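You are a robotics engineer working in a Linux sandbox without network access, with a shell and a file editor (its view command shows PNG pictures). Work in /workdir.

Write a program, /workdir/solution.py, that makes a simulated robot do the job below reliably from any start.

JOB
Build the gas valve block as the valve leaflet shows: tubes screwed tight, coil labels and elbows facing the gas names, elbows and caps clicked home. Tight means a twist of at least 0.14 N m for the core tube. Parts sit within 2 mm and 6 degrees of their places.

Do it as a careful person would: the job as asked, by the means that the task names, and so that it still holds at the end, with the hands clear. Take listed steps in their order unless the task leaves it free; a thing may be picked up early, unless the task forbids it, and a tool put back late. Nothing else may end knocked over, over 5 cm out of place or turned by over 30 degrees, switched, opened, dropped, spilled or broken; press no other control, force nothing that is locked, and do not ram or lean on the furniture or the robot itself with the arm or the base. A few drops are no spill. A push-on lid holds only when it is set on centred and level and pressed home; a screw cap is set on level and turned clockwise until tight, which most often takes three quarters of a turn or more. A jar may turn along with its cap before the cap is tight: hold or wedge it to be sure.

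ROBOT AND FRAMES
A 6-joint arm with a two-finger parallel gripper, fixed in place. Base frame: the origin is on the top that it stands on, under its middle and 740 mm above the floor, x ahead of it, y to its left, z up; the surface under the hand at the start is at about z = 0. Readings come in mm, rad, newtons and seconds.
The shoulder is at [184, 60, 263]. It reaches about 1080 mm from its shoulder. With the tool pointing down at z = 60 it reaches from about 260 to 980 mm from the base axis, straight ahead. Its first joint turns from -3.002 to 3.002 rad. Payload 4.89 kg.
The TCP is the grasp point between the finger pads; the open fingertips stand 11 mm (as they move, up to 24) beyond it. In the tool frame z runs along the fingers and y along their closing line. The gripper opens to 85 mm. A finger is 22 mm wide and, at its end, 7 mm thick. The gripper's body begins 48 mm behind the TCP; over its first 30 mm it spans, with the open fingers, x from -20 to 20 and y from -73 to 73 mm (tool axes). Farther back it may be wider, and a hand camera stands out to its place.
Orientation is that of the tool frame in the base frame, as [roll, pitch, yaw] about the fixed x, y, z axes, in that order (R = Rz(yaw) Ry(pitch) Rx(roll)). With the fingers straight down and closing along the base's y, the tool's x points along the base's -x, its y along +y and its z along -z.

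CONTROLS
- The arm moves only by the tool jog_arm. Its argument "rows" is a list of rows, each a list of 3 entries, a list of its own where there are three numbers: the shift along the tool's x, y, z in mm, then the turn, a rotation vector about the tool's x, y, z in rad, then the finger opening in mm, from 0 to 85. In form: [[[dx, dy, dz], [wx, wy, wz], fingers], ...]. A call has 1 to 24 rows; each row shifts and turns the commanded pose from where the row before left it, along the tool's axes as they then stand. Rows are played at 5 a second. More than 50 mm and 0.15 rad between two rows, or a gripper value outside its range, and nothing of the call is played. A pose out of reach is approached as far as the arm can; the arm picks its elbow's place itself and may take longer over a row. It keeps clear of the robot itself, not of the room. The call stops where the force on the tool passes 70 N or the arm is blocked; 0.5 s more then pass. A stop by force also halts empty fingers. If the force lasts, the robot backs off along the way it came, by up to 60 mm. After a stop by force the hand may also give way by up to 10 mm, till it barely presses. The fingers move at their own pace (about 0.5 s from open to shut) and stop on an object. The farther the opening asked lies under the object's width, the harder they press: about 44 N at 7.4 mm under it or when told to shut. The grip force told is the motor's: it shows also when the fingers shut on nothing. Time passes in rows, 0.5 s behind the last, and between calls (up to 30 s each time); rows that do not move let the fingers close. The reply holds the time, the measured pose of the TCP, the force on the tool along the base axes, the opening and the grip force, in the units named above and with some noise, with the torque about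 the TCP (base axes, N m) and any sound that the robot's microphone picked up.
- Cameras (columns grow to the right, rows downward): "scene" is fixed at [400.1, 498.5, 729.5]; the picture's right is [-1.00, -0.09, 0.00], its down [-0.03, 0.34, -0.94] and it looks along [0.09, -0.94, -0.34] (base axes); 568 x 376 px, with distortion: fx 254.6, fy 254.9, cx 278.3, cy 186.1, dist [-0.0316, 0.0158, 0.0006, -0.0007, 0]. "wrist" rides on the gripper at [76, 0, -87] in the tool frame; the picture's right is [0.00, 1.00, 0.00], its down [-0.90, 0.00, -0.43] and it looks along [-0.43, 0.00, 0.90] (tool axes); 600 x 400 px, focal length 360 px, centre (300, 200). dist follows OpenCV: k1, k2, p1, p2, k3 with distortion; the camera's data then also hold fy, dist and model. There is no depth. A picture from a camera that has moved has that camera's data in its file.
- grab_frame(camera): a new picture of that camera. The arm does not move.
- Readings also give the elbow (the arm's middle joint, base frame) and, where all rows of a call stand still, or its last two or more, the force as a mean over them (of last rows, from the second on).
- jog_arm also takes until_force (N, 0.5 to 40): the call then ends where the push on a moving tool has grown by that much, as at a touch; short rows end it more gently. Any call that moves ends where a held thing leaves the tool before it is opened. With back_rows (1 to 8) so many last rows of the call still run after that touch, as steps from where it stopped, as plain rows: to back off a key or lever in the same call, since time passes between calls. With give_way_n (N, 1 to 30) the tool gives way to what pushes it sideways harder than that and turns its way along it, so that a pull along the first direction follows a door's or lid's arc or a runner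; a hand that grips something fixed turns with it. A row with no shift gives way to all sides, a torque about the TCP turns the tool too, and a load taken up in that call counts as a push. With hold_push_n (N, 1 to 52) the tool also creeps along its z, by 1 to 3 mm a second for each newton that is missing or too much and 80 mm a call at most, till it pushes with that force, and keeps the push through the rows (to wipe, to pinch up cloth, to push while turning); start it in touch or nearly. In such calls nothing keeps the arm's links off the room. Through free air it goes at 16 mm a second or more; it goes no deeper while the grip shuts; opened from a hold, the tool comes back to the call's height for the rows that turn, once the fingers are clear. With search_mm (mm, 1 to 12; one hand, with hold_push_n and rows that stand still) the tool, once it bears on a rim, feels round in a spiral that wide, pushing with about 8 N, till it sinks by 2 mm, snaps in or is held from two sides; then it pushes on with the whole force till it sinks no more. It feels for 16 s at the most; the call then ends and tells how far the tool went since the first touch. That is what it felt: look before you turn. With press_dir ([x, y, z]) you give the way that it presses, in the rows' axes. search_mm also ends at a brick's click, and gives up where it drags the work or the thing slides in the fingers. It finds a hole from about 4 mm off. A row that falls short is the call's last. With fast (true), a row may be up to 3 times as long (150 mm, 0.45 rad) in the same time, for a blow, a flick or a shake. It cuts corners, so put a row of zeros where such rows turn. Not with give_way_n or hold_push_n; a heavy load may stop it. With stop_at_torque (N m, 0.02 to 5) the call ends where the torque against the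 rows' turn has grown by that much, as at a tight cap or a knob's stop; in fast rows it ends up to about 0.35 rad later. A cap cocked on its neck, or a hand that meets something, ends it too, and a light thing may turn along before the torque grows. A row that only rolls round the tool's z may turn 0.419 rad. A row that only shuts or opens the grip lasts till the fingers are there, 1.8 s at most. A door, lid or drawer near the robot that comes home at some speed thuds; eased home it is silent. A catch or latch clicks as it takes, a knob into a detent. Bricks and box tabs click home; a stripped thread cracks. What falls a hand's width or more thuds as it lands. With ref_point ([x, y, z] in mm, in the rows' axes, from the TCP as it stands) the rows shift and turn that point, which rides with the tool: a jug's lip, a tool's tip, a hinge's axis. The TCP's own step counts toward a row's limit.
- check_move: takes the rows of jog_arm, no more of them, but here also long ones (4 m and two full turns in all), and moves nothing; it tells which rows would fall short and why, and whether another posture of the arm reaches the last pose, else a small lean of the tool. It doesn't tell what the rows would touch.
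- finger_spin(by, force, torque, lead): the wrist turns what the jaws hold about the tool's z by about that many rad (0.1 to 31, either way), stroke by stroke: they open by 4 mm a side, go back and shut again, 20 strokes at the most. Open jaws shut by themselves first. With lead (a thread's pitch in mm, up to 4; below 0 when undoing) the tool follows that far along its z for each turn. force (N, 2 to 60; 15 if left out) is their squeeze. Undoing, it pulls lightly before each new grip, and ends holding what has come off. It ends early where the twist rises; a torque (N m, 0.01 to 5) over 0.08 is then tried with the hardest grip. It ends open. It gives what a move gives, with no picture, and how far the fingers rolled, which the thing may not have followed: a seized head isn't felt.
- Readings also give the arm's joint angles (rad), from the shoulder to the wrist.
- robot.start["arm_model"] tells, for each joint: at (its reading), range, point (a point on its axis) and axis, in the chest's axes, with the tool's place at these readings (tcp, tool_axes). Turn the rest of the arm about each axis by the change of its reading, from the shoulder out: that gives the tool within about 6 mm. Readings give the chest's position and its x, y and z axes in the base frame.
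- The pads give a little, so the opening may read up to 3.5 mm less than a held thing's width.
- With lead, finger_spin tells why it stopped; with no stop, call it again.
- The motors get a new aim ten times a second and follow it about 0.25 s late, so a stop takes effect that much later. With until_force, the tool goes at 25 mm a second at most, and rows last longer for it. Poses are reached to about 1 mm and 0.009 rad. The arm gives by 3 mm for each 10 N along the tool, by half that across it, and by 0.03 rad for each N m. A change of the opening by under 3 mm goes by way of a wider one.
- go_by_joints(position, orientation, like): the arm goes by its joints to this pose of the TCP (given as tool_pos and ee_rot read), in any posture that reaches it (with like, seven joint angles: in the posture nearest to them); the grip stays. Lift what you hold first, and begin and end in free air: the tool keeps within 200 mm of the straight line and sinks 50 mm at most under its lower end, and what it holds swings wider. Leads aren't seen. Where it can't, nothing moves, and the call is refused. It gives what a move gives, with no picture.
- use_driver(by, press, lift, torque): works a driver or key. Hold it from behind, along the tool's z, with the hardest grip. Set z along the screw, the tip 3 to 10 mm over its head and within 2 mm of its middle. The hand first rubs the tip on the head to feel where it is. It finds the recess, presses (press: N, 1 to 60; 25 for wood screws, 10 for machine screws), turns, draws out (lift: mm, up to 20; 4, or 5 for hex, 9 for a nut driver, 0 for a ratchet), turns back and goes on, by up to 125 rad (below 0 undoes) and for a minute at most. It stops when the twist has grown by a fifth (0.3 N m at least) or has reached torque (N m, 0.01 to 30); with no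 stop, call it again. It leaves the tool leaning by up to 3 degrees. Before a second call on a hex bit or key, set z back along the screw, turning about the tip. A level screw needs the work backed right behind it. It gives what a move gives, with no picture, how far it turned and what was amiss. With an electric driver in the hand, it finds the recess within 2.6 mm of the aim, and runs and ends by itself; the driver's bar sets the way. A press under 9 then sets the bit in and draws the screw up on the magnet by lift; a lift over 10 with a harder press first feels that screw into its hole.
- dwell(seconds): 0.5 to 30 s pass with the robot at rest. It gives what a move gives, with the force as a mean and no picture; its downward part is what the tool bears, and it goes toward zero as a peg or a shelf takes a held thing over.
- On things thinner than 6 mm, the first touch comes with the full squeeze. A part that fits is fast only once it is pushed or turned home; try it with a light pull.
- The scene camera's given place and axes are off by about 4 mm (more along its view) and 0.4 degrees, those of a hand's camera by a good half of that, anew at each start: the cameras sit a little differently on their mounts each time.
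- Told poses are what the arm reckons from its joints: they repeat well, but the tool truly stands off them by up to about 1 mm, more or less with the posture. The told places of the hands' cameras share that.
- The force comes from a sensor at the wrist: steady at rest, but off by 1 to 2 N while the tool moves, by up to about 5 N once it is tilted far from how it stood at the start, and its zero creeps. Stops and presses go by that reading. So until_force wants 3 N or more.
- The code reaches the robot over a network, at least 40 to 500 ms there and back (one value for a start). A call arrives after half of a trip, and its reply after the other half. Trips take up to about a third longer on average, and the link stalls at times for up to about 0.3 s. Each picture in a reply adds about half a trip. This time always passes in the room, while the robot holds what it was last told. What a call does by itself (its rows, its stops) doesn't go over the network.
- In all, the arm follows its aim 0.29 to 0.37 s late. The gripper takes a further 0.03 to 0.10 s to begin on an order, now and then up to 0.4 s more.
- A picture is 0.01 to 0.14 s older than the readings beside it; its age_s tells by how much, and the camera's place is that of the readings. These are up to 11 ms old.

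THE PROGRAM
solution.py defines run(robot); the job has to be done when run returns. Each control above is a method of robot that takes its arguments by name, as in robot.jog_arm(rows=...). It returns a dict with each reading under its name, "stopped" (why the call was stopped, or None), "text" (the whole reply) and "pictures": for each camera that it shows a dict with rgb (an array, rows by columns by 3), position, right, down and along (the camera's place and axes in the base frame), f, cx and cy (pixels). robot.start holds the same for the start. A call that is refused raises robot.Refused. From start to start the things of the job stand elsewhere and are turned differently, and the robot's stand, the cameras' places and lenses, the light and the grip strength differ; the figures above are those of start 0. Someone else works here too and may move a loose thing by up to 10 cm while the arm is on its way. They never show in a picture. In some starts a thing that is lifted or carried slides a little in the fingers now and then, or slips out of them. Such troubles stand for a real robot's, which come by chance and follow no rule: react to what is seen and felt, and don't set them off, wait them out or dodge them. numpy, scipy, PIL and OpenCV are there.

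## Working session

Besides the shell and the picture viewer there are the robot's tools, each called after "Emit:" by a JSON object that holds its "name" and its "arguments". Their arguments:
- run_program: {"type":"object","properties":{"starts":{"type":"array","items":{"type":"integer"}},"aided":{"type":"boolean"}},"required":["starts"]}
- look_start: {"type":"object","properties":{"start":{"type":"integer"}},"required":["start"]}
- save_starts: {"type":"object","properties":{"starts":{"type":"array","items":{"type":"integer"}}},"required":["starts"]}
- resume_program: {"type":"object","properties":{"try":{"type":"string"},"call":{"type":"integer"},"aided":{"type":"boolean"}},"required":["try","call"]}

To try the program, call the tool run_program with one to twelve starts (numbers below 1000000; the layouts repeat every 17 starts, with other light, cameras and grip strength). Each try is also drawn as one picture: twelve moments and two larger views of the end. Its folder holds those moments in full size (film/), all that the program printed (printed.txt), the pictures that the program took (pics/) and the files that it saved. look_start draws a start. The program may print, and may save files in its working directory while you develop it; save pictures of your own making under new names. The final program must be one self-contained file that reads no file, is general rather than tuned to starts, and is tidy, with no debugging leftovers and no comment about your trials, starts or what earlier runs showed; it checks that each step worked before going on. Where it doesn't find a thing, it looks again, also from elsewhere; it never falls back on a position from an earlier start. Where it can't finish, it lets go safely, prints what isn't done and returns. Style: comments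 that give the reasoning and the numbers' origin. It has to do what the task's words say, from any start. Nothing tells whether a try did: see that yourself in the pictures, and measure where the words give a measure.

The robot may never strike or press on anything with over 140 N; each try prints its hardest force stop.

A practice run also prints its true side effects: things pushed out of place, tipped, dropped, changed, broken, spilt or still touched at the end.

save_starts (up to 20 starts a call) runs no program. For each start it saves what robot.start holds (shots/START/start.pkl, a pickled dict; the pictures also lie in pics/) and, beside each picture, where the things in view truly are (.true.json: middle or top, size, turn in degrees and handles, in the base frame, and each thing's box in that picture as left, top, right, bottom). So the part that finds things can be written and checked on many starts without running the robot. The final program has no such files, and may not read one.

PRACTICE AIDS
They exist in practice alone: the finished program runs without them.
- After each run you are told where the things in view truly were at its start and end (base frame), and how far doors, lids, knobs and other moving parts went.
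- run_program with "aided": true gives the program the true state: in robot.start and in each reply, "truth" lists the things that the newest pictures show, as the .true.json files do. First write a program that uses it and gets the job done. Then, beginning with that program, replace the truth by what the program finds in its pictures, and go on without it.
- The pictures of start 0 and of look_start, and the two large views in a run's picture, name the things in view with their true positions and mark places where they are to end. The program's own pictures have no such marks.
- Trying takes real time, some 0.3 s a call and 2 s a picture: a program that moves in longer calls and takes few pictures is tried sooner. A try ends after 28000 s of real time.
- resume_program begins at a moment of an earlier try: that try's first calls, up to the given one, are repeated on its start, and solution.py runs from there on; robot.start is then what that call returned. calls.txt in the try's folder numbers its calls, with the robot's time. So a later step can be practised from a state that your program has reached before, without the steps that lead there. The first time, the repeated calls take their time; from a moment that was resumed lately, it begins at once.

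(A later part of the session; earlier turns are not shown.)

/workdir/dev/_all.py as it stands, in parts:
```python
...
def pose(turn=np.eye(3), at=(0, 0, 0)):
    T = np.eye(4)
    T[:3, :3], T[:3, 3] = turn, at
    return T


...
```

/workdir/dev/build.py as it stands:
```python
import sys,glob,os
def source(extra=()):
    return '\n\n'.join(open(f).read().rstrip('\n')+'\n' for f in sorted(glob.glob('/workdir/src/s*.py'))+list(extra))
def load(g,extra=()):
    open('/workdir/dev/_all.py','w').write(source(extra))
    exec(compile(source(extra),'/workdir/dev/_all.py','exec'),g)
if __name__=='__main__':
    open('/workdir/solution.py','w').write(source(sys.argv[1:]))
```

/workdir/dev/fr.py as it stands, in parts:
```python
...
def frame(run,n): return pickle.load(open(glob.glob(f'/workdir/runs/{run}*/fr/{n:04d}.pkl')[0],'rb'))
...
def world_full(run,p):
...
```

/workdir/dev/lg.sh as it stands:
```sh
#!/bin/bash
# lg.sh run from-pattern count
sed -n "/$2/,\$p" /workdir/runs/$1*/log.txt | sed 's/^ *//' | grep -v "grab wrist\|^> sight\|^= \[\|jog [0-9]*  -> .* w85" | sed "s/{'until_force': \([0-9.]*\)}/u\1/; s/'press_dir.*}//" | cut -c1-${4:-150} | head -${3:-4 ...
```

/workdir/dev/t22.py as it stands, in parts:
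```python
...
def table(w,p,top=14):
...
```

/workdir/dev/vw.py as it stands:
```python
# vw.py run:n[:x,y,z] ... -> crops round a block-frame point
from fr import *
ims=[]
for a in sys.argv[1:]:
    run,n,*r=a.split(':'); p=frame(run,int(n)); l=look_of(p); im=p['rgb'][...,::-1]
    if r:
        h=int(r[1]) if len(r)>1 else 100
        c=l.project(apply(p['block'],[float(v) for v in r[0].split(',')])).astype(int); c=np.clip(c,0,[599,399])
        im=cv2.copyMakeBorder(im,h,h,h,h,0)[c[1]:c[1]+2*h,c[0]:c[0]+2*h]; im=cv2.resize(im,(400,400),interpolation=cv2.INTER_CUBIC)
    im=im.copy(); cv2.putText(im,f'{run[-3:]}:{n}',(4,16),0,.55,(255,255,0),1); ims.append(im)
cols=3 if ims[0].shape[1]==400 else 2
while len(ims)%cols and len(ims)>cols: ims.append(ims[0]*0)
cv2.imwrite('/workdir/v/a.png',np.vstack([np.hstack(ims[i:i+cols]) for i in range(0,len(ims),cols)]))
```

Emit:
{"name": "run_program", "arguments": {"starts": [147,159,145,146,150,152,153,157], "aided": true}}

```text
start 147: the program ran to its end; ended at 1262 s after 620 calls; force stops 0; side effects: none; picture: runs/020_start147/film.png
truly, at the start (base frame, mm): valve plunger middle [134.0, 906.0, 20.0], turned -42.0 degrees; valve coil middle [59.0, 477.0, 17.0], turned 166.0 degrees; valve plunger middle [23.0, 813.0, 20.0], turned 64.0 degrees; valve coil middle [109.0, 630.0, 17.0], turned 109.0 degrees; valve plunger middle [123.0, 977.0, 20.0], turned 65.0 degrees; valve coil middle [119.0, 306.0, 17.0], turned -110.0 degrees; core tube middle [142.0, 846.0, 30.0], turned 50.0 degrees; coil cap middle [122.0, 511.0, 6.0], turned 92.0 degrees; green hose elbow middle [57.0, 738.0, 8.0], turned -32.0 degrees; core tube middle [117.0, 565.0, 30.0], turned -159.0 degrees; coil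 cap middle [365.0, 602.0, 6.0], turned -165.0 degrees; red hose elbow middle [449.0, 897.0, 8.0], turned -59.0 degrees; core tube middle [347.0, 776.0, 30.0], turned -47.0 degrees; coil cap middle [274.0, 237.0, 6.0], turned -90.0 degrees; blue hose elbow middle [408.0, 941.0, 9.0], turned -7.0 degrees
truly, at the end (base frame, mm): valve coil middle [59.0, 477.0, 17.0], turned 166.0 degrees; valve coil middle [109.0, 630.0, 17.0], turned 109.0 degrees; core tube middle [258.0, 583.0, 67.0], turned 23.0 degrees; coil cap middle [122.0, 511.0, 6.0], turned 92.0 degrees; green hose elbow middle [208.0, 715.0, 46.0], turned -89.0 degrees; core tube middle [258.0, 649.0, 67.0], turned -174.0 degrees; coil cap middle [365.0, 602.0, 6.0], turned -165.0 degrees; red hose elbow middle [207.0, 649.0, 46.0], turned -90.0 degrees; core tube middle [258.0, 715.0, 67.0], turned -38.0 degrees; blue hose elbow middle [406.0, 930.0, 9.0], turned -8.0 degrees; gas manifold middle [240.0, 649.0, 22.0], turned -90.0 degrees; valve leaflet middle [503.0, 640.0, 133.0], turned -93.0 degrees; plunger rack middle [255.0, 876.0, 10.0], turned -92.0 degrees; coil rack middle [293.0, 406.0, 8.0], turned -93.0 degrees
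plunger, blue station: the part slipped out
red elbow, red station: the part is not between the fingers
red elbow, red station: the part is not between the fingers
red elbow, red station: the part is not between the fingers
red elbow, red station: the part is not between the fingers
red elbow, red station: the part is not between the fingers
red elbow, red station: the part is not between the fingers
red elbow, red station: the part could not be pressed home
red elbow, red station: the part could not be pressed home
red elbow, red station: the part could not be pressed home
Stopped: the red elbow of the red station could not be fitted.
Not done: red elbow (red), blue elbow (blue), coil (green), coil (red), coil (blue), cap (green), cap (red), cap (blue)
calls 620 cpu 106 MB 335

start 159: the program ran to its end; ended at 1215 s after 596 calls; force stops 0; side effects: none; picture: runs/020_start159/film.png
truly, at the start (base frame, mm): valve plunger middle [170.0, -290.0, 20.0], turned -146.0 degrees; valve coil middle [171.0, -501.0, 17.0], turned -114.0 degrees; valve plunger middle [154.0, -160.0, 20.0], turned -68.0 degrees; valve coil middle [142.0, -756.0, 17.0], turned -66.0 degrees; valve plunger middle [157.0, -203.0, 20.0], turned 124.0 degrees; valve coil middle [385.0, -804.0, 17.0], turned -25.0 degrees; core tube middle [392.0, -37.0, 30.0], turned 167.0 degrees; coil cap middle [302.0, -752.0, 6.0], turned -167.0 degrees; green hose elbow middle [141.0, -346.0, 8.0], turned -100.0 degrees; core tube middle [389.0, -342.0, 30.0], turned -3.0 degrees; coil cap middle [455.0, -664.0, 6.0], turned -86.0 degrees; red hose elbow middle [165.0, -245.0, 8.0], turned -79.0 degrees; core tube middle [446.0, -143.0, 30.0], turned -71.0 degrees; coil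 cap middle [170.0, -659.0, 6.0], turned 64.0 degrees; blue hose elbow middle [366.0, -65.0, 16.0], turned -77.0 degrees; valve leaflet middle [541.0, -420.0, 133.0], turned -90.0 degrees
truly, at the end (base frame, mm): valve coil middle [314.0, -333.0, 72.0], turned -90.0 degrees; valve coil middle [314.0, -399.0, 72.0], turned -90.0 degrees; valve coil middle [314.0, -466.0, 72.0], turned -90.0 degrees; core tube middle [308.0, -465.0, 67.0], turned 118.0 degrees; coil cap middle [308.0, -399.0, 96.0], turned -166.0 degrees; green hose elbow middle [258.0, -333.0, 46.0], turned -90.0 degrees; core tube middle [308.0, -333.0, 67.0], turned -11.0 degrees; coil cap middle [308.0, -465.0, 96.0], turned -96.0 degrees; red hose elbow middle [258.0, -399.0, 46.0], turned -90.0 degrees; core tube middle [308.0, -399.0, 67.0], turned -101.0 degrees; coil cap middle [308.0, -333.0, 96.0], turned 90.0 degrees; blue hose elbow middle [258.0, -465.0, 46.0], turned -90.0 degrees; gas manifold middle [290.0, -399.0, 22.0], turned -90.0 degrees; coil rack middle [290.0, -635.0, 8.0], turned -90.0 degrees; plunger rack middle [304.0, -173.0, 10.0], turned -90.0 degrees; valve leaflet middle [541.0, -420.0, 133.0], turned -90.0 degrees
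core tube, blue station: the part slipped out
coil, green station: the part slipped out
The valve block is built.
calls 596 cpu 86 MB 333

start 145: the program ran to its end; ended at 1215 s after 500 calls; force stops 0; side effects: none; picture: runs/020_start145/film.png
truly, at the start (base frame, mm): valve plunger middle [690.0, -101.0, 20.0], turned 75.0 degrees; valve coil middle [214.0, -307.0, 22.0], turned 71.0 degrees; valve plunger middle [524.0, -205.0, 20.0], turned 159.0 degrees; valve coil middle [280.0, -413.0, 17.0], turned -79.0 degrees; valve plunger middle [782.0, -154.0, 20.0], turned 75.0 degrees; valve coil middle [430.0, -392.0, 17.0], turned -170.0 degrees; core tube middle [789.0, -407.0, 30.0], turned 55.0 degrees; coil cap middle [489.0, -400.0, 6.0], turned -16.0 degrees; green hose elbow middle [689.0, -172.0, 8.0], turned 22.0 degrees; core tube middle [601.0, -198.0, 30.0], turned 70.0 degrees; coil cap middle [363.0, -166.0, 6.0], turned -90.0 degrees; red hose elbow middle [844.0, -266.0, 8.0], turned -158.0 degrees; core tube middle [873.0, -326.0, 30.0], turned -172.0 degrees; coil cap middle [577.0, -146.0, 6.0], turned -139.0 degrees; blue hose elbow middle [894.0, -268.0, 9.0], turned -87.0 degrees; valve leaflet middle [441.0, -556.0, 133.0], turned 179.0 degrees
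truly, at the end (base frame, mm): valve coil middle [434.0, -313.0, 72.0], turned -180.0 degrees; valve coil middle [499.0, -313.0, 72.0], turned -180.0 degrees; valve coil middle [565.0, -313.0, 72.0], turned 180.0 degrees; core tube middle [434.0, -307.0, 67.0], turned 48.0 degrees; coil cap middle [434.0, -307.0, 96.0], turned -15.0 degrees; green hose elbow middle [566.0, -257.0, 46.0], turned 179.0 degrees; core tube middle [566.0, -307.0, 67.0], turned 56.0 degrees; coil cap middle [500.0, -307.0, 96.0], turned -89.0 degrees; red hose elbow middle [500.0, -257.0, 46.0], turned -180.0 degrees; core tube middle [500.0, -307.0, 67.0], turned 179.0 degrees; coil cap middle [566.0, -307.0, 96.0], turned -155.0 degrees; blue hose elbow middle [434.0, -257.0, 46.0], turned 180.0 degrees; gas manifold middle [500.0, -289.0, 22.0], turned 180.0 degrees; coil rack middle [258.0, -295.0, 8.0], turned 179.0 degrees; plunger rack middle [735.0, -290.0, 10.0], turned -180.0 degrees; valve leaflet middle [441.0, -556.0, 133.0], turned 179.0 degrees
core tube, red station: the part slipped out
core tube, blue station: no such part is in reach
The valve block is built.
calls 500 cpu 58 MB 333

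start 146: the program ran to its end; ended at 1040 s after 448 calls; force stops 0; side effects: none; picture: runs/020_start146/film.png
truly, at the start (base frame, mm): valve plunger middle [492.0, 805.0, 20.0], turned 68.0 degrees; valve coil middle [294.0, 268.0, 22.0], turned -48.0 degrees; valve plunger middle [178.0, 750.0, 20.0], turned -163.0 degrees; valve coil middle [158.0, 421.0, 17.0], turned 112.0 degrees; valve plunger middle [108.0, 699.0, 20.0], turned -144.0 degrees; valve coil middle [400.0, 450.0, 17.0], turned 99.0 degrees; core tube middle [439.0, 795.0, 30.0], turned -135.0 degrees; coil cap middle [185.0, 283.0, 6.0], turned 46.0 degrees; green hose elbow middle [385.0, 661.0, 8.0], turned -169.0 degrees; core tube middle [396.0, 549.0, 30.0], turned -67.0 degrees; coil cap middle [366.0, 314.0, 11.0], turned -161.0 degrees; red hose elbow middle [173.0, 624.0, 8.0], turned 38.0 degrees; core tube middle [434.0, 894.0, 30.0], turned 24.0 degrees; coil cap middle [152.0, 499.0, 6.0], turned -178.0 degrees; blue hose elbow middle [153.0, 582.0, 9.0], turned -69.0 degrees; coil rack middle [295.0, 306.0, 8.0], turned -90.0 degrees
truly, at the end (base frame, mm): valve coil middle [312.0, 484.0, 72.0], turned -90.0 degrees; valve coil middle [312.0, 550.0, 72.0], turned -90.0 degrees; valve coil middle [313.0, 615.0, 72.0], turned -91.0 degrees; core tube middle [307.0, 550.0, 67.0], turned -132.0 degrees; coil cap middle [307.0, 550.0, 96.0], turned 59.0 degrees; green hose elbow middle [257.0, 616.0, 46.0], turned -91.0 degrees; core tube middle [307.0, 616.0, 67.0], turned -50.0 degrees; coil cap middle [307.0, 484.0, 96.0], turned -139.0 degrees; red hose elbow middle [257.0, 550.0, 46.0], turned -90.0 degrees; core tube middle [307.0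, 484.0, 67.0], turned 17.0 degrees; coil cap middle [307.0, 616.0, 96.0], turned 174.0 degrees; blue hose elbow middle [257.0, 484.0, 46.0], turned -90.0 degrees; gas manifold middle [289.0, 550.0, 22.0], turned -90.0 degrees; coil rack middle [295.0, 306.0, 8.0], turned -90.0 degrees; valve leaflet middle [542.0, 543.0, 133.0], turned -89.0 degrees; plunger rack middle [290.0, 785.0, 10.0], turned -90.0 degrees
The valve block is built.
calls 448 cpu 63 MB 333

start 150: the program ran to its end; ended at 1038 s after 519 calls; force stops 0; side effects: none; picture: runs/020_start150/film.png
truly, at the start (base frame, mm): valve plunger middle [-13.0, 697.0, 20.0], turned 141.0 degrees; valve coil middle [101.0, 342.0, 17.0], turned 163.0 degrees; valve plunger middle [370.0, 559.0, 20.0], turned -39.0 degrees; valve coil middle [366.0, 674.0, 17.0], turned 12.0 degrees; valve plunger middle [72.0, 739.0, 20.0], turned 134.0 degrees; valve coil middle [303.0, 285.0, 22.0], turned -10.0 degrees; core tube middle [111.0, 950.0, 30.0], turned 72.0 degrees; coil cap middle [47.0, 438.0, 6.0], turned 8.0 degrees; green hose elbow middle [295.0, 736.0, 16.0], turned 177.0 degrees; core tube middle [316.0, 982.0, 30.0], turned 93.0 degrees; coil cap middle [131.0, 522.0, 6.0], turned -109.0 degrees; red hose elbow middle [315.0, 633.0, 8.0], turned 0.0 degrees; core tube middle [129.0, 661.0, 30.0], turned 100.0 degrees; coil cap middle [349.0, 507.0, 6.0], turned -134.0 degrees; blue hose elbow middle [325.0, 583.0, 9.0], turned -163.0 degrees; coil rack middle [240.0, 365.0, 8.0], turned -90.0 degrees
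truly, at the end (base frame, mm): valve coil middle [263.0, 600.0, 72.0], turned -90.0 degrees; valve coil middle [263.0, 665.0, 72.0], turned -91.0 degrees; valve coil middle [262.0, 534.0, 72.0], turned -89.0 degrees; core tube middle [257.0, 599.0, 67.0], turned 6.0 degrees; coil cap middle [257.0, 665.0, 96.0], turned -1.0 degrees; green hose elbow middle [207.0, 666.0, 46.0], turned -90.0 degrees; core tube middle [257.0, 533.0, 67.0], turned 79.0 degrees; coil cap middle [257.0, 599.0, 96.0], turned -113.0 degrees; red hose elbow middle [207.0, 599.0, 46.0], turned -89.0 degrees; core tube middle [257.0, 665.0, 67.0], turned 95.0 degrees; coil cap middle [257.0, 533.0, 96.0], turned -132.0 degrees; blue hose elbow middle [206.0, 534.0, 46.0], turned -90.0 degrees; gas manifold middle [239.0, 599.0, 22.0], turned -90.0 degrees; coil rack middle [240.0, 365.0, 8.0], turned -90.0 degrees; plunger rack middle [240.0, 835.0, 10.0], turned -90.0 degrees; valve leaflet middle [508.0, 616.0, 133.0], turned -92.0 degrees
red elbow, red station: the part slipped out
The valve block is built.
calls 519 cpu 69 MB 333

start 152: the program ran to its end; ended at 1192 s after 573 calls; force stops 0; side effects: none; picture: runs/020_start152/film.png
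truly, at the start (base frame, mm): valve plunger middle [433.0, -498.0, 20.0], turned 6.0 degrees; valve coil middle [368.0, -520.0, 17.0], turned -116.0 degrees; valve plunger middle [342.0, -562.0, 20.0], turned 23.0 degrees; valve coil middle [105.0, -318.0, 20.0], turned -180.0 degrees; valve coil middle [-8.0, -501.0, 17.0], turned 66.0 degrees; core tube middle [429.0, -888.0, 30.0], turned 47.0 degrees; coil cap middle [186.0, -315.0, 6.0], turned 1.0 degrees; green hose elbow middle [541.0, -689.0, 16.0], turned -50.0 degrees; core tube middle [235.0, -741.0, 30.0], turned -28.0 degrees; coil cap middle [-131.0, -380.0, 6.0], turned 82.0 degrees; red hose elbow middle [226.0, -897.0, 8.0], turned -45.0 degrees; core tube middle [205.0, -674.0, 30.0], turned -78.0 degrees; coil cap middle [16.0, -303.0, 11.0], turned -124.0 degrees; blue hose elbow middle [509.0, -816.0, 9.0], turned -158.0 degrees
truly, at the end (base frame, mm): valve coil middle [157.0, -528.0, 72.0], turned 135.0 degrees; valve coil middle [250.0, -621.0, 72.0], turned 135.0 degrees; valve coil middle [203.0, -574.0, 72.0], turned 134.0 degrees; core tube middle [160.0, -524.0, 67.0], turned 38.0 degrees; coil cap middle [254.0, -617.0, 96.0], turned 2.0 degrees; green hose elbow middle [289.0, -582.0, 46.0], turned 134.0 degrees; core tube middle [207.0, -571.0, 67.0], turned -28.0 degrees; coil cap middle [160.0, -524.0, 96.0], turned 128.0 degrees; red hose elbow middle [243.0, -535.0, 46.0], turned 134.0 degrees; core tube middle [254.0, -617.0, 67.0], turned -70.0 degrees; coil cap middle [207.0, -571.0, 96.0], turned -108.0 degrees; blue hose elbow middle [196.0, -488.0, 46.0], turned 135.0 degrees; gas manifold middle [220.0, -558.0, 22.0], turned 135.0 degrees; coil rack middle [53.0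, -392.0, 8.0], turned 135.0 degrees; plunger rack middle [386.0, -725.0, 10.0], turned 135.0 degrees; valve leaflet middle [14.0, -728.0, 133.0], turned 135.0 degrees
coil, green station: the part slipped out
coil, red station: the part does not go in
The valve block is built.
calls 573 cpu 83 MB 321

start 153: the program ran to its end; ended at 1061 s after 466 calls; force stops 0; side effects: none; picture: runs/020_start153/film.png
truly, at the start (base frame, mm): valve plunger middle [592.0, -388.0, 20.0], turned -146.0 degrees; valve coil middle [207.0, -434.0, 17.0], turned -89.0 degrees; valve plunger middle [899.0, -345.0, 20.0], turned -48.0 degrees; valve coil middle [289.0, -306.0, 22.0], turned 153.0 degrees; valve plunger middle [763.0, -166.0, 20.0], turned -92.0 degrees; valve coil middle [236.0, -128.0, 17.0], turned 112.0 degrees; core tube middle [837.0, -384.0, 30.0], turned -62.0 degrees; coil cap middle [606.0, -161.0, 6.0], turned 40.0 degrees; green hose elbow middle [673.0, -436.0, 8.0], turned -26.0 degrees; core tube middle [715.0, -135.0, 12.0], turned -167.0 degrees; coil cap middle [396.0, -197.0, 6.0], turned 71.0 degrees; red hose elbow middle [861.0, -173.0, 9.0], turned 96.0 degrees; core tube middle [760.0, -443.0, 30.0], turned 77.0 degrees; coil cap middle [328.0, -251.0, 11.0], turned -81.0 degrees; blue hose elbow middle [673.0, -70.0, 8.0], turned 157.0 degrees; gas manifold middle [500.0, -290.0, 22.0], turned -180.0 degrees
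truly, at the end (base frame, mm): valve coil middle [500.0, -302.0, 72.0], turned 0.0 degrees; valve coil middle [566.0, -313.0, 72.0], turned 180.0 degrees; valve coil middle [434.0, -313.0, 72.0], turned -180.0 degrees; core tube middle [500.0, -307.0, 67.0], turned -64.0 degrees; coil cap middle [566.0, -307.0, 96.0], turned 24.0 degrees; green hose elbow middle [566.0, -257.0, 46.0], turned 179.0 degrees; core tube middle [434.0, -307.0, 67.0], turned 53.0 degrees; coil cap middle [500.0, -307.0, 96.0], turned 68.0 degrees; red hose elbow middle [500.0, -257.0, 46.0], turned 180.0 degrees; core tube middle [566.0, -307.0, 67.0], turned 79.0 degrees; coil cap middle [434.0, -307.0, 96.0], turned -71.0 degrees; blue hose elbow middle [434.0, -257.0, 46.0], turned -180.0 degrees; gas manifold middle [500.0, -289.0, 22.0], turned 180.0 degrees; coil rack middle [246.0, -284.0, 8.0], turned -178.0 degrees; plunger rack middle [735.0, -290.0, 10.0], turned -180.0 degrees; valve leaflet middle [488.0, -550.0, 133.0], turned 179.0 degrees
The valve block is built.
calls 466 cpu 71 MB 333

start 157: the program ran to its end; ended at 1160 s after 540 calls; force stops 0; side effects: none; picture: runs/020_start157/film.png
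truly, at the start (base frame, mm): valve plunger middle [415.0, 588.0, 20.0], turned -66.0 degrees; valve coil middle [228.0, 353.0, 22.0], turned 22.0 degrees; valve plunger middle [150.0, 866.0, 20.0], turned -147.0 degrees; valve coil middle [173.0, 596.0, 17.0], turned -36.0 degrees; valve plunger middle [405.0, 534.0, 20.0], turned -110.0 degrees; valve coil middle [451.0, 276.0, 17.0], turned -159.0 degrees; core tube middle [255.0, 899.0, 30.0], turned -93.0 degrees; coil cap middle [336.0, 164.0, 6.0], turned -12.0 degrees; green hose elbow middle [391.0, 681.0, 8.0], turned 148.0 degrees; core tube middle [158.0, 716.0, 30.0], turned -97.0 degrees; coil cap middle [238.0, 189.0, 6.0], turned 112.0 degrees; red hose elbow middle [160.0, 936.0, 8.0], turned 70.0 degrees; core tube middle [414.0, 886.0, 30.0], turned -123.0 degrees; coil cap middle [394.0, 465.0, 6.0], turned 49.0 degrees; blue hose elbow middle [162.0, 770.0, 9.0], turned 40.0 degrees; gas manifold middle [290.0, 550.0, 22.0], turned -90.0 degrees
truly, at the end (base frame, mm): valve coil middle [313.0, 549.0, 72.0], turned -90.0 degrees; valve coil middle [312.0, 616.0, 72.0], turned -90.0 degrees; valve coil middle [313.0, 484.0, 72.0], turned -90.0 degrees; core tube middle [307.0, 484.0, 67.0], turned -120.0 degrees; coil cap middle [307.0, 616.0, 96.0], turned 32.0 degrees; green hose elbow middle [257.0, 616.0, 46.0], turned -90.0 degrees; core tube middle [307.0, 616.0, 67.0], turned -105.0 degrees; coil cap middle [307.0, 484.0, 96.0], turned 141.0 degrees; red hose elbow middle [257.0, 549.0, 46.0], turned -88.0 degrees; core tube middle [307.0, 550.0, 67.0], turned -132.0 degrees; coil cap middle [307.0, 550.0, 96.0], turned 60.0 degrees; blue hose elbow middle [257.0, 484.0, 46.0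], turned -90.0 degrees; gas manifold middle [289.0, 550.0, 22.0], turned -90.0 degrees; coil rack middle [290.0, 315.0, 8.0], turned -90.0 degrees; plunger rack middle [290.0, 785.0, 10.0], turned -90.0 degrees; valve leaflet middle [560.0, 619.0, 133.0], turned -89.0 degrees
green elbow, green station: the part slipped out
green elbow, green station: no such part is in reach
red elbow, red station: the part does not stand where it was put
The valve block is built.
calls 540 cpu 84 MB 365
```

```bash
cd /workdir/dev && ./lg.sh 020_start153 "> fill coil red" 45 190; grep -n "lying coil" ../runs/020_start153/log.txt | cut -c1-250; grep -n "rate coil" ../runs/020_start153/log.txt | tail -6
```

```text
> fill coil red
> carry <coil [295.1 148.   -0.9] t0> <move c2.9 w32 o48 lean 0/0> <target [ 0. 20. 55.]> True
> pick <coil [295.1 148.   -0.9] t0> <move c2.9 w32 o48 lean 0/0>
#359 t884 jog 12  -> [296.9 148.9  99.4] F[ 0.   0.3 -0.7] w40.0  
#360 t886 jog 3  -> [297.3 148.3 100.4] F[ 0.3 -0.3 -0.2] w48.1  
recheck <coil [296.6 148.1  -0.9] t0> moved 1.6 e0.44 c0.90 [err [-11.8   0.6  -1. ] tilt 0/0 yaw -180] 
#362 t888 jog 3  -> [299.1 147.8  99.2] F[ 0.2  0.1 -0.1] w48.1  
#363 t891 jog 3 u6.0 -> [298.6 147.8  39.5] F[-0.2  0.1 -0.3] w48.1  
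#364 t893 jog 2  -> [298.6 147.8  39.5] F[-0.4  0.  -0.1] w32.0  
#365 t896 jog 7  -> [298.1 147.4  94. ] F[ 0.   0.1 -1.5] w32.0  
> insert [ 499.7 -304.2   55.1] 42
#367 t901 jog 17  -> [ -0.5  22.1 152. ] F[-0.5 -0.4 -1.4] w32.0  
#368 t902 jog 3  -> [ -0.3  22.2 151.9] F[-0.3 -0.1 -1.4] w32.0  
= <coil [  0.7  20.3 111.5] t0> [err [ -1.7 -11.6  -1.6] tilt 0/0 yaw 180]
#370 t904 jog 3 u6.0 -> [ -0.7  21.4 142.2] F[-0.2 -0.3 -1.3] w32.0  
#371 t906 jog 3  -> [ -0.8  22.6 142.2] F[-0.1 -0.1 -1.2] w32.0  
#372 t910 jog 19 u6.0 -> [-1.2 22.6 94.9] F[ 0.2 -0.1 -1.3] w32.0  
> let_go
#373 t912 jog 2  -> [-1.2 22.6 94.8] F[ 0.1 -0.1 -0.5] w40.0  
#374 t915 jog 3 u15 -> [ -0.9  22.3 154.7] F[ 0.1  0.2 -0.7] w40.0  
= <coil [-0.5 20.7 54.5] t0> [err [ -0.2 -12.1 -58.6] tilt 0/0 yaw -180]
rate coil [-0.  20.  53.5] 119 e0.43 c0.88 [err [ -1.6 -10.4  -1.6] tilt 0/0 yaw 180]
= True 
> fill coil blue
> carry <coil [ 259.2 -161.     0.1] t0> <move c5.0 w32 o48 lean 30/30> <target [66. 20. 55.]> True
> pick <coil [ 259.2 -161.     0.1] t0> <move c5.0 w32 o48 lean 30/30>
#377 t919 jog 10  -> [ 225.1 -173.4   89.5] F[-0.4  0.  -0.8] w40.0  
#378 t920 jog 3  -> [ 225.  -174.2   91.9] F[-0.4 -0.1 -0.7] w48.1  
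recheck <coil [ 259.8 -160.8    0.1] t0> moved 0.6 e0.89 c0.91 [err [-2.   0.5  0. ] tilt 0/0 yaw -0] 
#380 t922 jog 3  -> [ 225.7 -175.1   91.9] F[-0.4 -0.4 -0.8] w48.1  
#381 t926 jog 3 u6.0 -> [ 253.9 -163.7   39.8] F[-0.6 -0.3 -0.8] w48.1  
#382 t927 jog 2  -> [ 254.  -163.8   39.8] F[-0.5  0.7  1.1] w32.0  
#383 t929 jog 6  -> [ 254.3 -163.6   94.5] F[-0.3 -0.1 -1.8] w32.0  
> insert [ 433.2 -305.9   55.1] 42
#385 t933 jog 14  -> [ 67.3  14.5 150.5] F[ 1.4  1.5 -3.1] w32.0  
#386 t935 jog 3  -> [ 66.2  13.9 152.1] F[ 1.6  1.6 -3.3] w32.0  
= <coil [ 67.3  20.1 112.3] t0> [err [-0.7 -0.4  0.2] tilt 0/0 yaw 0]
#388 t937 jog 3 u6.0 -> [ 65.8  14.  141.8] F[ 1.1  1.3 -2.9] w32.0  
#389 t938 jog 3  -> [ 65.   13.4 142.3] F[ 1.5  1.4 -2.8] w32.0  
#390 t943 jog 19 u6.0 -> [64.8 14.2 96.1] F[ 1.4  1.8 -2.9] w32.0  
> let_go
#391 t945 jog 2  -> [64.8 14.3 96.1] F[ 1.2  1.5 -2. ] w40.3  
#392 t948 jog 3 u15 -> [ 64.7 -16.2 148.3] F[ 1.4  1.5 -2.1] w40.3  
= <coil [65.7 20.7 56.3] t0> [err [  0.6  -1.  -55.8] tilt 0/0 yaw 0]
rate coil [66.  20.  55.3] 208 e0.82 c0.83 [err [-1.7  0.6  0.2] tilt 0/0 yaw -0]
59:    lying coil 12 cpu 3: <coil [207.8  13.4   5.1] t0> e0.68 c0.64  <coil [ 259.1 -162.4    0.1] t0> e0.66 c0.74  <coil [296.3 145.6  -0.9] t0> e0.60 c0.86 
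632:      rate coil [-66.   20.   55.3] 229 e0.82 c0.82 [err [-1.9  0.7  0.2] tilt 0/0 yaw 0]
635:      rate coil [-0. 20. 55.] 109 e0.50 c0.79 [err [ -1.6 -10.1  -0.1] tilt 0/0 yaw -178]
638:      rate coil [66.  20.  55.6] 231 e0.79 c0.86 [err [-2.   1.1  0.5] tilt 0/0 yaw -1]
753:      rate coil [-66.   20.   55.7] 190 e0.83 c0.76 [err [-1.8  0.6  0.6] tilt 0/0 yaw 0]
756:      rate coil [ 0.  20.  55.2] 79 e0.50 c0.73 [err [ -1.6 -10.2   0.1] tilt 0/0 yaw -177]
759:      rate coil [66. 20. 56.] 192 e0.82 c0.80 [err [-1.9  1.   1. ] tilt 0/0 yaw -1]
```

```bash
cd /workdir/dev && ./lg.sh 020_start147 "> fill red elbow" 400 170 | grep "carry\|MISHAP\|recheck\|click_home\|w[0-9]\.\|w[1-4][0-9]\.[0-9] *$" | head -70
```

```text
> carry <blue elbow [-293.7  170.9   20.7] t37> <move c12.3 w32 o48 lean 38/38> <target [  77.9 -301.2   20.7]> False
#309 t731 jog 8  -> [-261.3  125.6   85.6] F[ 0.4  1.4 -0.4] w23.6  
#310 t732 jog 3  -> [-262.1  125.6   87. ] F[ 0.   1.4 -0.5] w48.8  
recheck <blue elbow [-293.7  170.4   20.7] t37> moved 0.5 e0.79 c0.83 [err [-0.8 -1.3  0.8] tilt 37/37 yaw -3] 
#312 t734 jog 3  -> [-259.1  128.5   86.5] F[ 0.3  1.6 -0.7] w48.8  
#313 t737 jog 3 u6.0 -> [-275.7  161.2   38.7] F[ 0.1  1.7 -0.3] w48.8  
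#314 t738 jog 2  -> [-277.6  161.2   45.6] F[-0.4  3.6  8.7] w17.2  
#315 t740 jog 2  -> [-277.6  161.2   45.1] F[-0.2  1.3 -0.6] w48.5  
! MISHAP the part is not between the fingers
! MISHAP the part is not between the fingers
#316 t743 jog 3 u15 -> [-258.9  128.5   86. ] F[ 0.2  2.  -0.7] w48.5  
#318 t746 jog 5  -> [-253.9  102.3  191.1] F[-1.3  0.9  1. ] w48.5  
> carry <blue elbow [-292.2  169.3   20.7] t37> <move c12.4 w32 o48 lean 38/38> <target [  77.9 -301.2   20.7]> False
#339 t779 jog 12  -> [-255.7  128.5   88.3] F[-0.5  1.7 -0.2] w48.5  
#340 t780 jog 3  -> [-256.3  128.4   85.1] F[-0.5  1.1 -0.4] w48.5  
recheck <blue elbow [-292.2  169.2   20.7] t37> moved 0.1 e0.77 c0.83 [err [-0.1 -1.1  0.8] tilt 37/37 yaw -2] 
#342 t782 jog 3  -> [-256.6  127.6   86.3] F[ 0.6  1.4 -0.7] w48.5  
#343 t785 jog 3 u6.0 -> [-274.3  160.3   39.3] F[ 0.1  1.6 -0.6] w48.5  
#344 t787 jog 2  -> [-275.8  160.3   46. ] F[0.1 3.7 7.7] w16.8  
#345 t789 jog 2  -> [-275.9  160.4   46.1] F[-0.3  1.5 -0.4] w48.5  
! MISHAP the part is not between the fingers
! MISHAP the part is not between the fingers
#346 t792 jog 3 u15 -> [-256.9  127.2   86.2] F[ 0.4  1.7 -0.9] w48.5  
#348 t794 jog 5  -> [-251.4  100.   190.4] F[0.  0.6 0.7] w48.5  
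> carry <blue elbow [-291.1  168.9   20.7] t37> <move c12.5 w32 o48 lean 38/38> <target [  77.9 -301.2   20.7]> False
#369 t829 jog 17  -> [-254.8  127.8   87. ] F[ 0.3  1.2 -0.7] w48.5  
#370 t830 jog 3  -> [-254.8  127.7   86.6] F[-0.1  1.3 -0.6] w48.5  
recheck <blue elbow [-291.3  168.7   20.7] t37> moved 0.3 e0.84 c0.80 [err [-0.7 -1.2  0.8] tilt 37/37 yaw 0] 
#372 t832 jog 3  -> [-255.9  127.6   86.4] F[ 0.5  1.3 -0.6] w48.5  
#373 t835 jog 3 u6.0 -> [-273.5  159.8   39.4] F[-0.6  1.2 -0.4] w48.5  
#374 t837 jog 2  -> [-275.4  159.6   45.4] F[0.1 2.  7.4] w16.8  
#375 t839 jog 2  -> [-275.3  159.6   45.2] F[ 0.   1.  -0.8] w48.5  
! MISHAP the part is not between the fingers
! MISHAP the part is not between the fingers
#376 t842 jog 3 u15 -> [-255.3  127.9   86.5] F[ 0.1  1.4 -0.8] w48.5  
#378 t848 jog 24  -> [-254.3  104.4  175.5] F[-0.4  0.3  0. ] w48.5  
#379 t850 jog 3  -> [-251.3   99.8  189.7] F[-0.4  0.3  0. ] w48.5  
> carry <blue elbow [-289.5  168.8   20.7] t37> <move c12.6 w32 o48 lean 38/38> <target [  77.9 -301.2   20.7]> False
#400 t885 jog 17  -> [-251.5  128.6   86.1] F[-0.2  1.3 -0.6] w48.5  
#401 t886 jog 3  -> [-253.8  128.3   86.1] F[ 0.1  2.  -1.1] w48.5  
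recheck <blue elbow [-289.8  168.5   20.7] t37> moved 0.4 e0.85 c0.78 [err [-0.8 -1.7  0.8] tilt 37/37 yaw -0] 
#403 t888 jog 3  -> [-252.8  127.7   86. ] F[ 0.1  1.3 -0.3] w48.5  
#404 t891 jog 3 u6.0 -> [-270.2  159.9   38.6] F[-0.4  1.2 -0.1] w48.5  
#405 t892 jog 2  -> [-272.6  159.8   46.3] F[-0.5  3.2  8.8] w16.8  
#406 t894 jog 2  -> [-272.4  159.8   46. ] F[ 0.1  1.2 -0.8] w48.5  
! MISHAP the part is not between the fingers
! MISHAP the part is not between the fingers
#407 t898 jog 3 u15 -> [-252.6  127.5   86.7] F[ 0.4  1.4 -0.3] w48.5  
#409 t903 jog 24  -> [-252.8  105.6  176.3] F[0.  0.1 0.2] w48.5  
#410 t905 jog 3  -> [-249.2  100.5  190.2] F[-1.  -0.1  0.2] w48.5  
> carry <blue elbow [-287.9  168.3   20.7] t37> <move c12.4 w32 o48 lean 38/38> <target [  77.9 -301.2   20.7]> False
#431 t946 jog 12  -> [-249.6  128.5   84.7] F[-0.1  0.6 -0.5] w48.5  
#432 t947 jog 3  -> [-250.7  128.6   86.9] F[-0.2  0.7 -0.6] w48.5  
recheck <blue elbow [-288.   168.2   20.7] t37> moved 0.1 e0.76 c0.85 [err [-1.1 -1.6  0.8] tilt 37/37 yaw -2] 
#434 t949 jog 3  -> [-252.4  126.7   85.8] F[-0.1  1.  -0.2] w48.5  
#435 t952 jog 3 u6.0 -> [-269.7  158.5   39.3] F[-0.1  1.1 -0.4] w48.5  
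#436 t954 jog 2  -> [-271.7  159.    45.5] F[-1.2  3.8  8.6] w16.8  
#437 t956 jog 2  -> [-271.6  159.    45.1] F[ 0.2  1.3 -0.8] w48.5  
! MISHAP the part is not between the fingers
! MISHAP the part is not between the fingers
#438 t959 jog 3 u15 -> [-252.   126.7   85.8] F[-0.1  0.9 -0.5] w48.5  
#440 t961 jog 5  -> [-247.5   99.6  190.7] F[0.4 0.6 0.2] w48.5  
> carry <blue elbow [-285.   168.    20.7] t37> <move c12.4 w32 o48 lean 38/38> <target [  77.9 -301.2   20.7]> False
#461 t1002 jog 12  -> [-248.5  126.2   86.4] F[-0.1  1.8 -0.1] w48.5  
#462 t1003 jog 3  -> [-248.3  127.3   86.3] F[-0.2  1.5 -0.4] w48.5  
recheck <blue elbow [-285.1  168.    20.7] t37> moved 0.2 e0.79 c0.83 [err [-0.3 -1.3  0.8] tilt 37/37 yaw -1] 
#464 t1005 jog 3  -> [-250.   126.9   86.9] F[-0.2  1.4 -0.5] w48.5  
#465 t1008 jog 3 u6.0 -> [-266.9  159.2   39.2] F[ 0.7  1.6 -0.2] w48.5  
#466 t1010 jog 2  -> [-269.   159.1   46. ] F[-0.1  2.1  9.2] w16.8  
#467 t1011 jog 2  -> [-268.9  159.1   45.8] F[ 0.   1.  -0.6] w48.5  
```

```bash
cd /workdir/dev && ./lg.sh 020_start147 "^ *#467 " 200 170 | grep -v "^> come\|^> follow\|^matched\|^> hunt\|^> look_at" | sed -n 1,95p
```

```text
#467 t1011 jog 2  -> [-268.9  159.1   45.8] F[ 0.   1.  -0.6] w48.5  
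! MISHAP the part is not between the fingers
! MISHAP the part is not between the fingers
> recover
#468 t1014 jog 3 u15 -> [-250.5  126.1   86.4] F[ 0.5  1.3 -0.2] w48.5  
#470 t1017 jog 5  -> [-246.    98.8  190.6] F[-0.4  0.7  0.6] w48.5  
> carry <red elbow [-254.4  201.3    8. ] t90> <move c15.1 w32 o40 lean 30/30> <target [  77.3 -302.2    8. ]> False
> pick <red elbow [-254.4  201.3    8. ] t90> <move c15.1 w32 o40 lean 30/30>
#491 t1054 jog 10  -> [-236.8  166.3   82.1] F[ 0.1  1.3 -0.2] w40.0  
#492 t1055 jog 3  -> [-237.8  166.4   82.2] F[0.4 0.9 0.2] w40.0  
recheck <red elbow [-254.7  201.4    8. ] t90> moved 0.2 e0.78 c0.88 [err [-0.2 -0.8 -0. ] tilt 90/90 yaw 74] 
#494 t1057 jog 3  -> [-236.6  167.4   82.3] F[ 0.   1.5 -0.2] w40.0  
#495 t1060 jog 3 u6.0 -> [-243.9  195.8   30.9] F[0.3 1.1 0.3] w40.0 stopped in row 3: FORCE 
#496 t1062 jog 2  -> [-244.   195.9   31.3] F[0.3 1.3 0.4] w32.8  
#497 t1064 jog 6  -> [-244.8  195.8   85.5] F[0.  1.4 0. ] w32.8  
> set_down [2]
#499 t1069 jog 19  -> [  92.2 -298.6   54.8] F[-0.7  1.1  0.4] w32.8  
#500 t1070 jog 3  -> [  89.5 -300.2   56.5] F[ 0.1  0.9 -0.1] w32.8  
#501 t1072 jog 7 u6.0 -> [  89.7 -300.1   31.4] F[-0.3  0.8  0.4] w32.8  
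> let_go
#502 t1074 jog 2  -> [  89.8 -300.1   31.3] F[-0.5  1.2  0.8] w40.5  
#503 t1077 jog 3 u15 -> [ 116.4 -314.7   82.6] F[-0.5  0.7  0.6] w40.5  
= <red elbow [  78.5 -303.3    8.1] t90> [err [-504.  -324.5    0.1] tilt 90/90 yaw -36]
recheck <red elbow [  78.7 -303.1    8.1] t90> moved 0.3 e0.78 c0.89 [err [ 0.  -1.3  0.1] tilt 90/90 yaw -82] 
> carry <red elbow [  78.7 -303.1    8.1] t90> <move c11.7 w32 o48 lean 30/60> <target [  0. -22.  56.]> False
> pick <red elbow [  78.7 -303.1    8.1] t90> <move c11.7 w32 o48 lean 30/60>
#506 t1087 jog 1  -> [ 120.  -314.9   81.8] F[-0.2  1.3  0.3] w40.5  
#507 t1088 jog 3  -> [ 120.3 -314.8   81.3] F[-0.3  0.8  0.2] w48.5  
recheck <red elbow [  78.9 -303.2    8.1] t90> moved 0.2 e0.83 c0.89 [err [-0.  -1.4  0.1] tilt 90/90 yaw -82] 
#509 t1090 jog 3  -> [ 121.  -316.4   81.1] F[-0.4  1.1  0.4] w48.5  
#510 t1093 jog 3 u6.0 -> [  93.4 -302.3   29.4] F[-0.4  0.3  0.1] w48.5  
#511 t1095 jog 2  -> [  93.5 -302.3   29.4] F[0.  0.4 0.5] w32.8  
#512 t1097 jog 6  -> [  94.1 -302.1   84.1] F[-0.8  0.9 -0.1] w32.8  
> insert [ 670.4 -236.1   56. ] 10.0
#514 t1103 jog 24  -> [ 10.  -43.8  93.7] F[ 0.   1.8 -0.8] w32.8  
#515 t1104 jog 3  -> [  8.8 -42.5  93.5] F[ 0.6  1.2 -0.8] w32.8  
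= <red elbow [  0.6 -21.9  79.4] t0> [err [-0.2 -1.8 -0.1] tilt 0/1 yaw 1]
#517 t1106 jog 3 u6.0 -> [  7.7 -42.1  85. ] F[ 0.6  1.3 -1. ] w32.8  
#518 t1108 jog 3  -> [  8.9 -43.3  85. ] F[ 0.7  1.1 -0.9] w32.8  
#519 t1109 jog 6 u6.0 -> [  8.6 -42.9  78. ] F[ 1.7  2.7 -2. ] w32.8 stopped in row 6: FORCE 
#520 t1112 jog 3 {'hold_push_n': 10, 'search_mm': 3,  -> [  7.7 -42.5  66.6] F[1.1 1.1 0.2] w32.5 stopped in row 3: it sank and bears again, or is held from two sides sna
> let_go
#521 t1113 jog 2  -> [  7.7 -42.5  66.6] F[ 0.6  1.5 -1.2] w40.5  
#522 t1117 jog 3 u15 -> [ 44.1 -79.5  96.8] F[ 0.4  1.1 -1.5] w40.5  
= <red elbow [ -0.5 -21.8  52.6] t1> [err [ -0.5  -0.9 -26.9] tilt 1/1 yaw 1]
rate red elbow [ -0.  -22.   53.8] 95 e0.77 c0.94 [err [-0.8 -1.4  0.4] tilt 0/0 yaw 1]
= True 
> carry <red elbow [ -0.  -22.   53.8] t0> <move c4.8 w16 o32 lean 15/15> <target [ -0. -22.  53.]> True
> pick <red elbow [ -0.  -22.   53.8] t0> <move c4.8 w16 o32 lean 15/15>
#525 t1123 jog 20  -> [-15.3 -37.7 136.5] F[ 1.  -0.1  0.9] w32.5  
#526 t1124 jog 3  -> [-16.3 -37.4 136.7] F[0.7 0.6 1.2] w32.5  
recheck <red elbow [ -0.  -22.2  53.8] t0> moved 0.2 e0.81 c0.81 [err [-0.4 -1.   0.4] tilt 0/0 yaw 0] 
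#528 t1126 jog 3  -> [-16.  -37.6 135.8] F[-0.1  0.2  0.7] w32.5  
#529 t1129 jog 3 u6.0 -> [ -4.8 -27.4  77.9] F[0.2 0.3 1. ] w32.5  
#530 t1131 jog 2  -> [ -5.5 -26.7  78.5] F[2.3 2.6 1.5] w16.0  
#531 t1134 jog 9  -> [ -0.7 -29.1  80.5] F[1.5 4.7 0.1] w16.0  pop
#532 t1135 jog 2 u6.0 -> [ -0.5 -29.1  79.4] F[1.1 2.6 4.4] w16.0  
#533 t1137 jog 8 u24 -> [ -0.3 -29.2  78.3] F[0.4 1.2 1.6] w16.0 stopped in row 8: FORCE 
> let_go
#534 t1139 jog 2  -> [  0.5 -29.4  78.1] F[0.1 0.5 0.6] w23.6  
#535 t1142 jog 4 u15 -> [  0.1 -44.9 135.4] F[0.3 1.1 0.2] w23.6  
= <red elbow [ -0.4 -21.9  53.7] t1> [err [-2.5 -6.5  0.2] tilt 1/0 yaw 46]
rate red elbow [  0.  -22.   56.6] 73 e0.74 c0.82 [err [ 0.3 -0.9  3.1] tilt 0/0 yaw -0]
= True 
> click_home <red elbow [  0.  -22.   56.6] t0>
> over <red elbow [  0.  -22.   56.6] t0> 8.0 0
#538 t1147 jog 18  -> [  0.2 -21.8 148.4] F[-0.4 -0.4  0.8] w0.0  
#539 t1148 jog 3  -> [  0.4 -21.8 148.6] F[-0.2  0.7  0.7] w0.0  
#541 t1150 jog 3  -> [ -0.6 -22.  148.8] F[-0.1  0.2  0.9] w0.0  
#542 t1153 jog 3 u6.0 -> [ -0.5 -22.2  93. ] F[ 0.  -0.2  1.1] w0.0  
#543 t1156 jog 9 u30 -> [ -0.5 -22.1  84.7] F[-0.7 -2.5 10.7] w0.0  snap
#544 t1159 jog 3 u15 -> [ -0.5 -22.4 140.5] F[-0.2  0.2  0.6] w0.0  
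! MISHAP the part could not be pressed home
> recover
#546 t1161 jog 6  -> [ -0.5 -74.1 238.4] F[-0.1  0.2  0.5] w0.0  
> click_home <red elbow [ -0.2 -22.5  56.6] t0>
> over <red elbow [ -0.2 -22.5  56.6] t0> 8.0 0
#566 t1186 jog 3  -> [ -0.3 -22.4 148. ] F[0.3 0.3 1.3] w0.0  
#567 t1187 jog 3  -> [  0.1 -22.4 149.1] F[-0.3  0.1  1.2] w0.0  
#569 t1189 jog 3  -> [  0.2 -22.3 149.1] F[-0.1  0.   1.3] w0.0  
#570 t1192 jog 3 u6.0 -> [ -0.6 -22.3  92.8] F[0.6 0.5 1.4] w0.0  
#571 t1195 jog 9 u30 -> [ -0.9 -22.4  84.7] F[-1.3 -3.  12.8] w0.0  
#572 t1198 jog 3 u15 -> [ -0.5 -22.7 140.3] F[-0.2  0.3  0.6] w0.0  
! MISHAP the part could not be pressed home
> recover
#574 t1200 jog 6  -> [  0.2 -74.3 237.4] F[0.  0.5 0.8] w0.0  
> click_home <red elbow [ -0.  -22.4  56.6] t0>
> over <red elbow [ -0.  -22.4  56.6] t0> 8.0 0
#594 t1225 jog 3  -> [  0.  -22.3 148.7] F[0.9 0.2 1.3] w0.0  
#595 t1227 jog 3  -> [  0.  -22.3 148.9] F[0.  0.2 1.3] w0.0  
#597 t1228 jog 3  -> [  0.1 -22.4 148.8] F[0.3 0.1 0.6] w0.0  
#598 t1232 jog 3 u6.0 -> [ -0.1 -22.4  92.6] F[-0.2 -0.4  1.5] w0.0  
#599 t1234 jog 9 u30 -> [ -0.1 -22.7  84.8] F[-1.2 -3.3 13. ] w0.0  
#600 t1237 jog 3 u15 -> [ -0.3 -23.  140.3] F[ 0.4 -0.1  1.1] w0.0  
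! MISHAP the part could not be pressed home
```

```bash
cd /workdir/dev && export OMP_NUM_THREADS=1 && cat > t25.py <<'EOF'
from t22 import table
from fr import *
run='020_start147'
p=frame(run,311)
w=world_full(run,p)
q=[q for q in w.loose if q.kind.name=='blue elbow'][0]
print(q.pose.round(2))
table(w,q,16)
EOF
python t25.py; python vw.py 020_start147:311 020_start147:341
```

```text
[[  0.97   0.2   -0.15 408.03]
 [ -0.25   0.77  -0.58 941.7 ]
 [  0.     0.6    0.8   20.72]
 [  0.     0.     0.     1.  ]]
2.3 10 0 32.5 38 6.1 True 1 [20.  2. 20. 20. 20. 20.] [1.2  1.46 0.44 2.41 2.03 1.55]
2.3 10 0 32.5 38 6.1 True 1 [20.  2. 20. 20. 20. 20.] [ 1.2   1.46  0.44  2.41  2.03 -1.59]
1.9 20 0 16.0 29 1.9 True 1 [ 7.  2. 20. 20. 20.  8.] [ 1.16  1.52  0.26  2.21  1.86 -0.16]
1.9 20 0 16.0 29 1.9 False 1 [ 7.  2. 20. 20. 20.  8.] [1.16 1.52 0.26 2.21 1.86 2.99]
-0.8 20 0 32.5 21 3.5 False 5 [ 0.  3. 20. 20. 20. -1.] [1.13 1.61 0.   1.94 1.76 1.48]
-0.8 20 0 32.5 21 3.5 False 5 [ 0.  3. 20. 20. 20. -1.] [ 1.13  1.61  0.    1.94  1.76 -1.66]
-5.6 10 0 32.5 30 4.7 True 5 [20.  3. 20. 20. 20. -6.] [1.12 1.37 0.59 2.46 1.74 1.44]
-5.6 10 0 32.5 30 4.7 True 5 [20.  3. 20. 20. 20. -6.] [ 1.12  1.37  0.59  2.46  1.74 -1.7 ]
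-16.7 20 0 16.0 41 1.9 True 19 [20.  3. 20. 20. 20. -7.] [ 1.15  1.4   0.66  2.75  1.81 -0.14]
-16.7 20 0 16.0 41 1.9 False 19 [20.  3. 20. 20. 20. -7.] [1.15 1.4  0.66 2.75 1.81 3.  ]
-18.3 10 0 16.0 24 1.8 True 5 [ 10.   2.  20.  20.  20. -18.] [ 1.11  1.48  0.32  2.21  1.66 -0.2 ]
-18.3 10 0 16.0 24 1.8 True 5 [ 10.   2.  20.  20.  20. -18.] [1.11 1.48 0.32 2.21 1.66 2.95]
-28.0 0 -20 16.0 22 1.8 False 5 [  5.   3.  20.  20.  20. -28.] [1.09 1.52 0.23 2.13 1.62 0.11]
-28.0 0 -20 16.0 22 1.8 False 5 [  5.   3.  20.  20.  20. -28.] [ 1.09  1.52  0.23  2.13  1.62 -3.03]
-30.4 0 -20 16.0 37 1.8 True 5 [ 20.   3.  20.  20.  20. -30.] [1.1  1.39 0.66 2.69 1.65 0.11]
-30.4 0 -20 16.0 37 1.8 False 5 [ 20.   3.  20.  20.  20. -30.] [ 1.1   1.39  0.66  2.69  1.65 -3.04]
65
```

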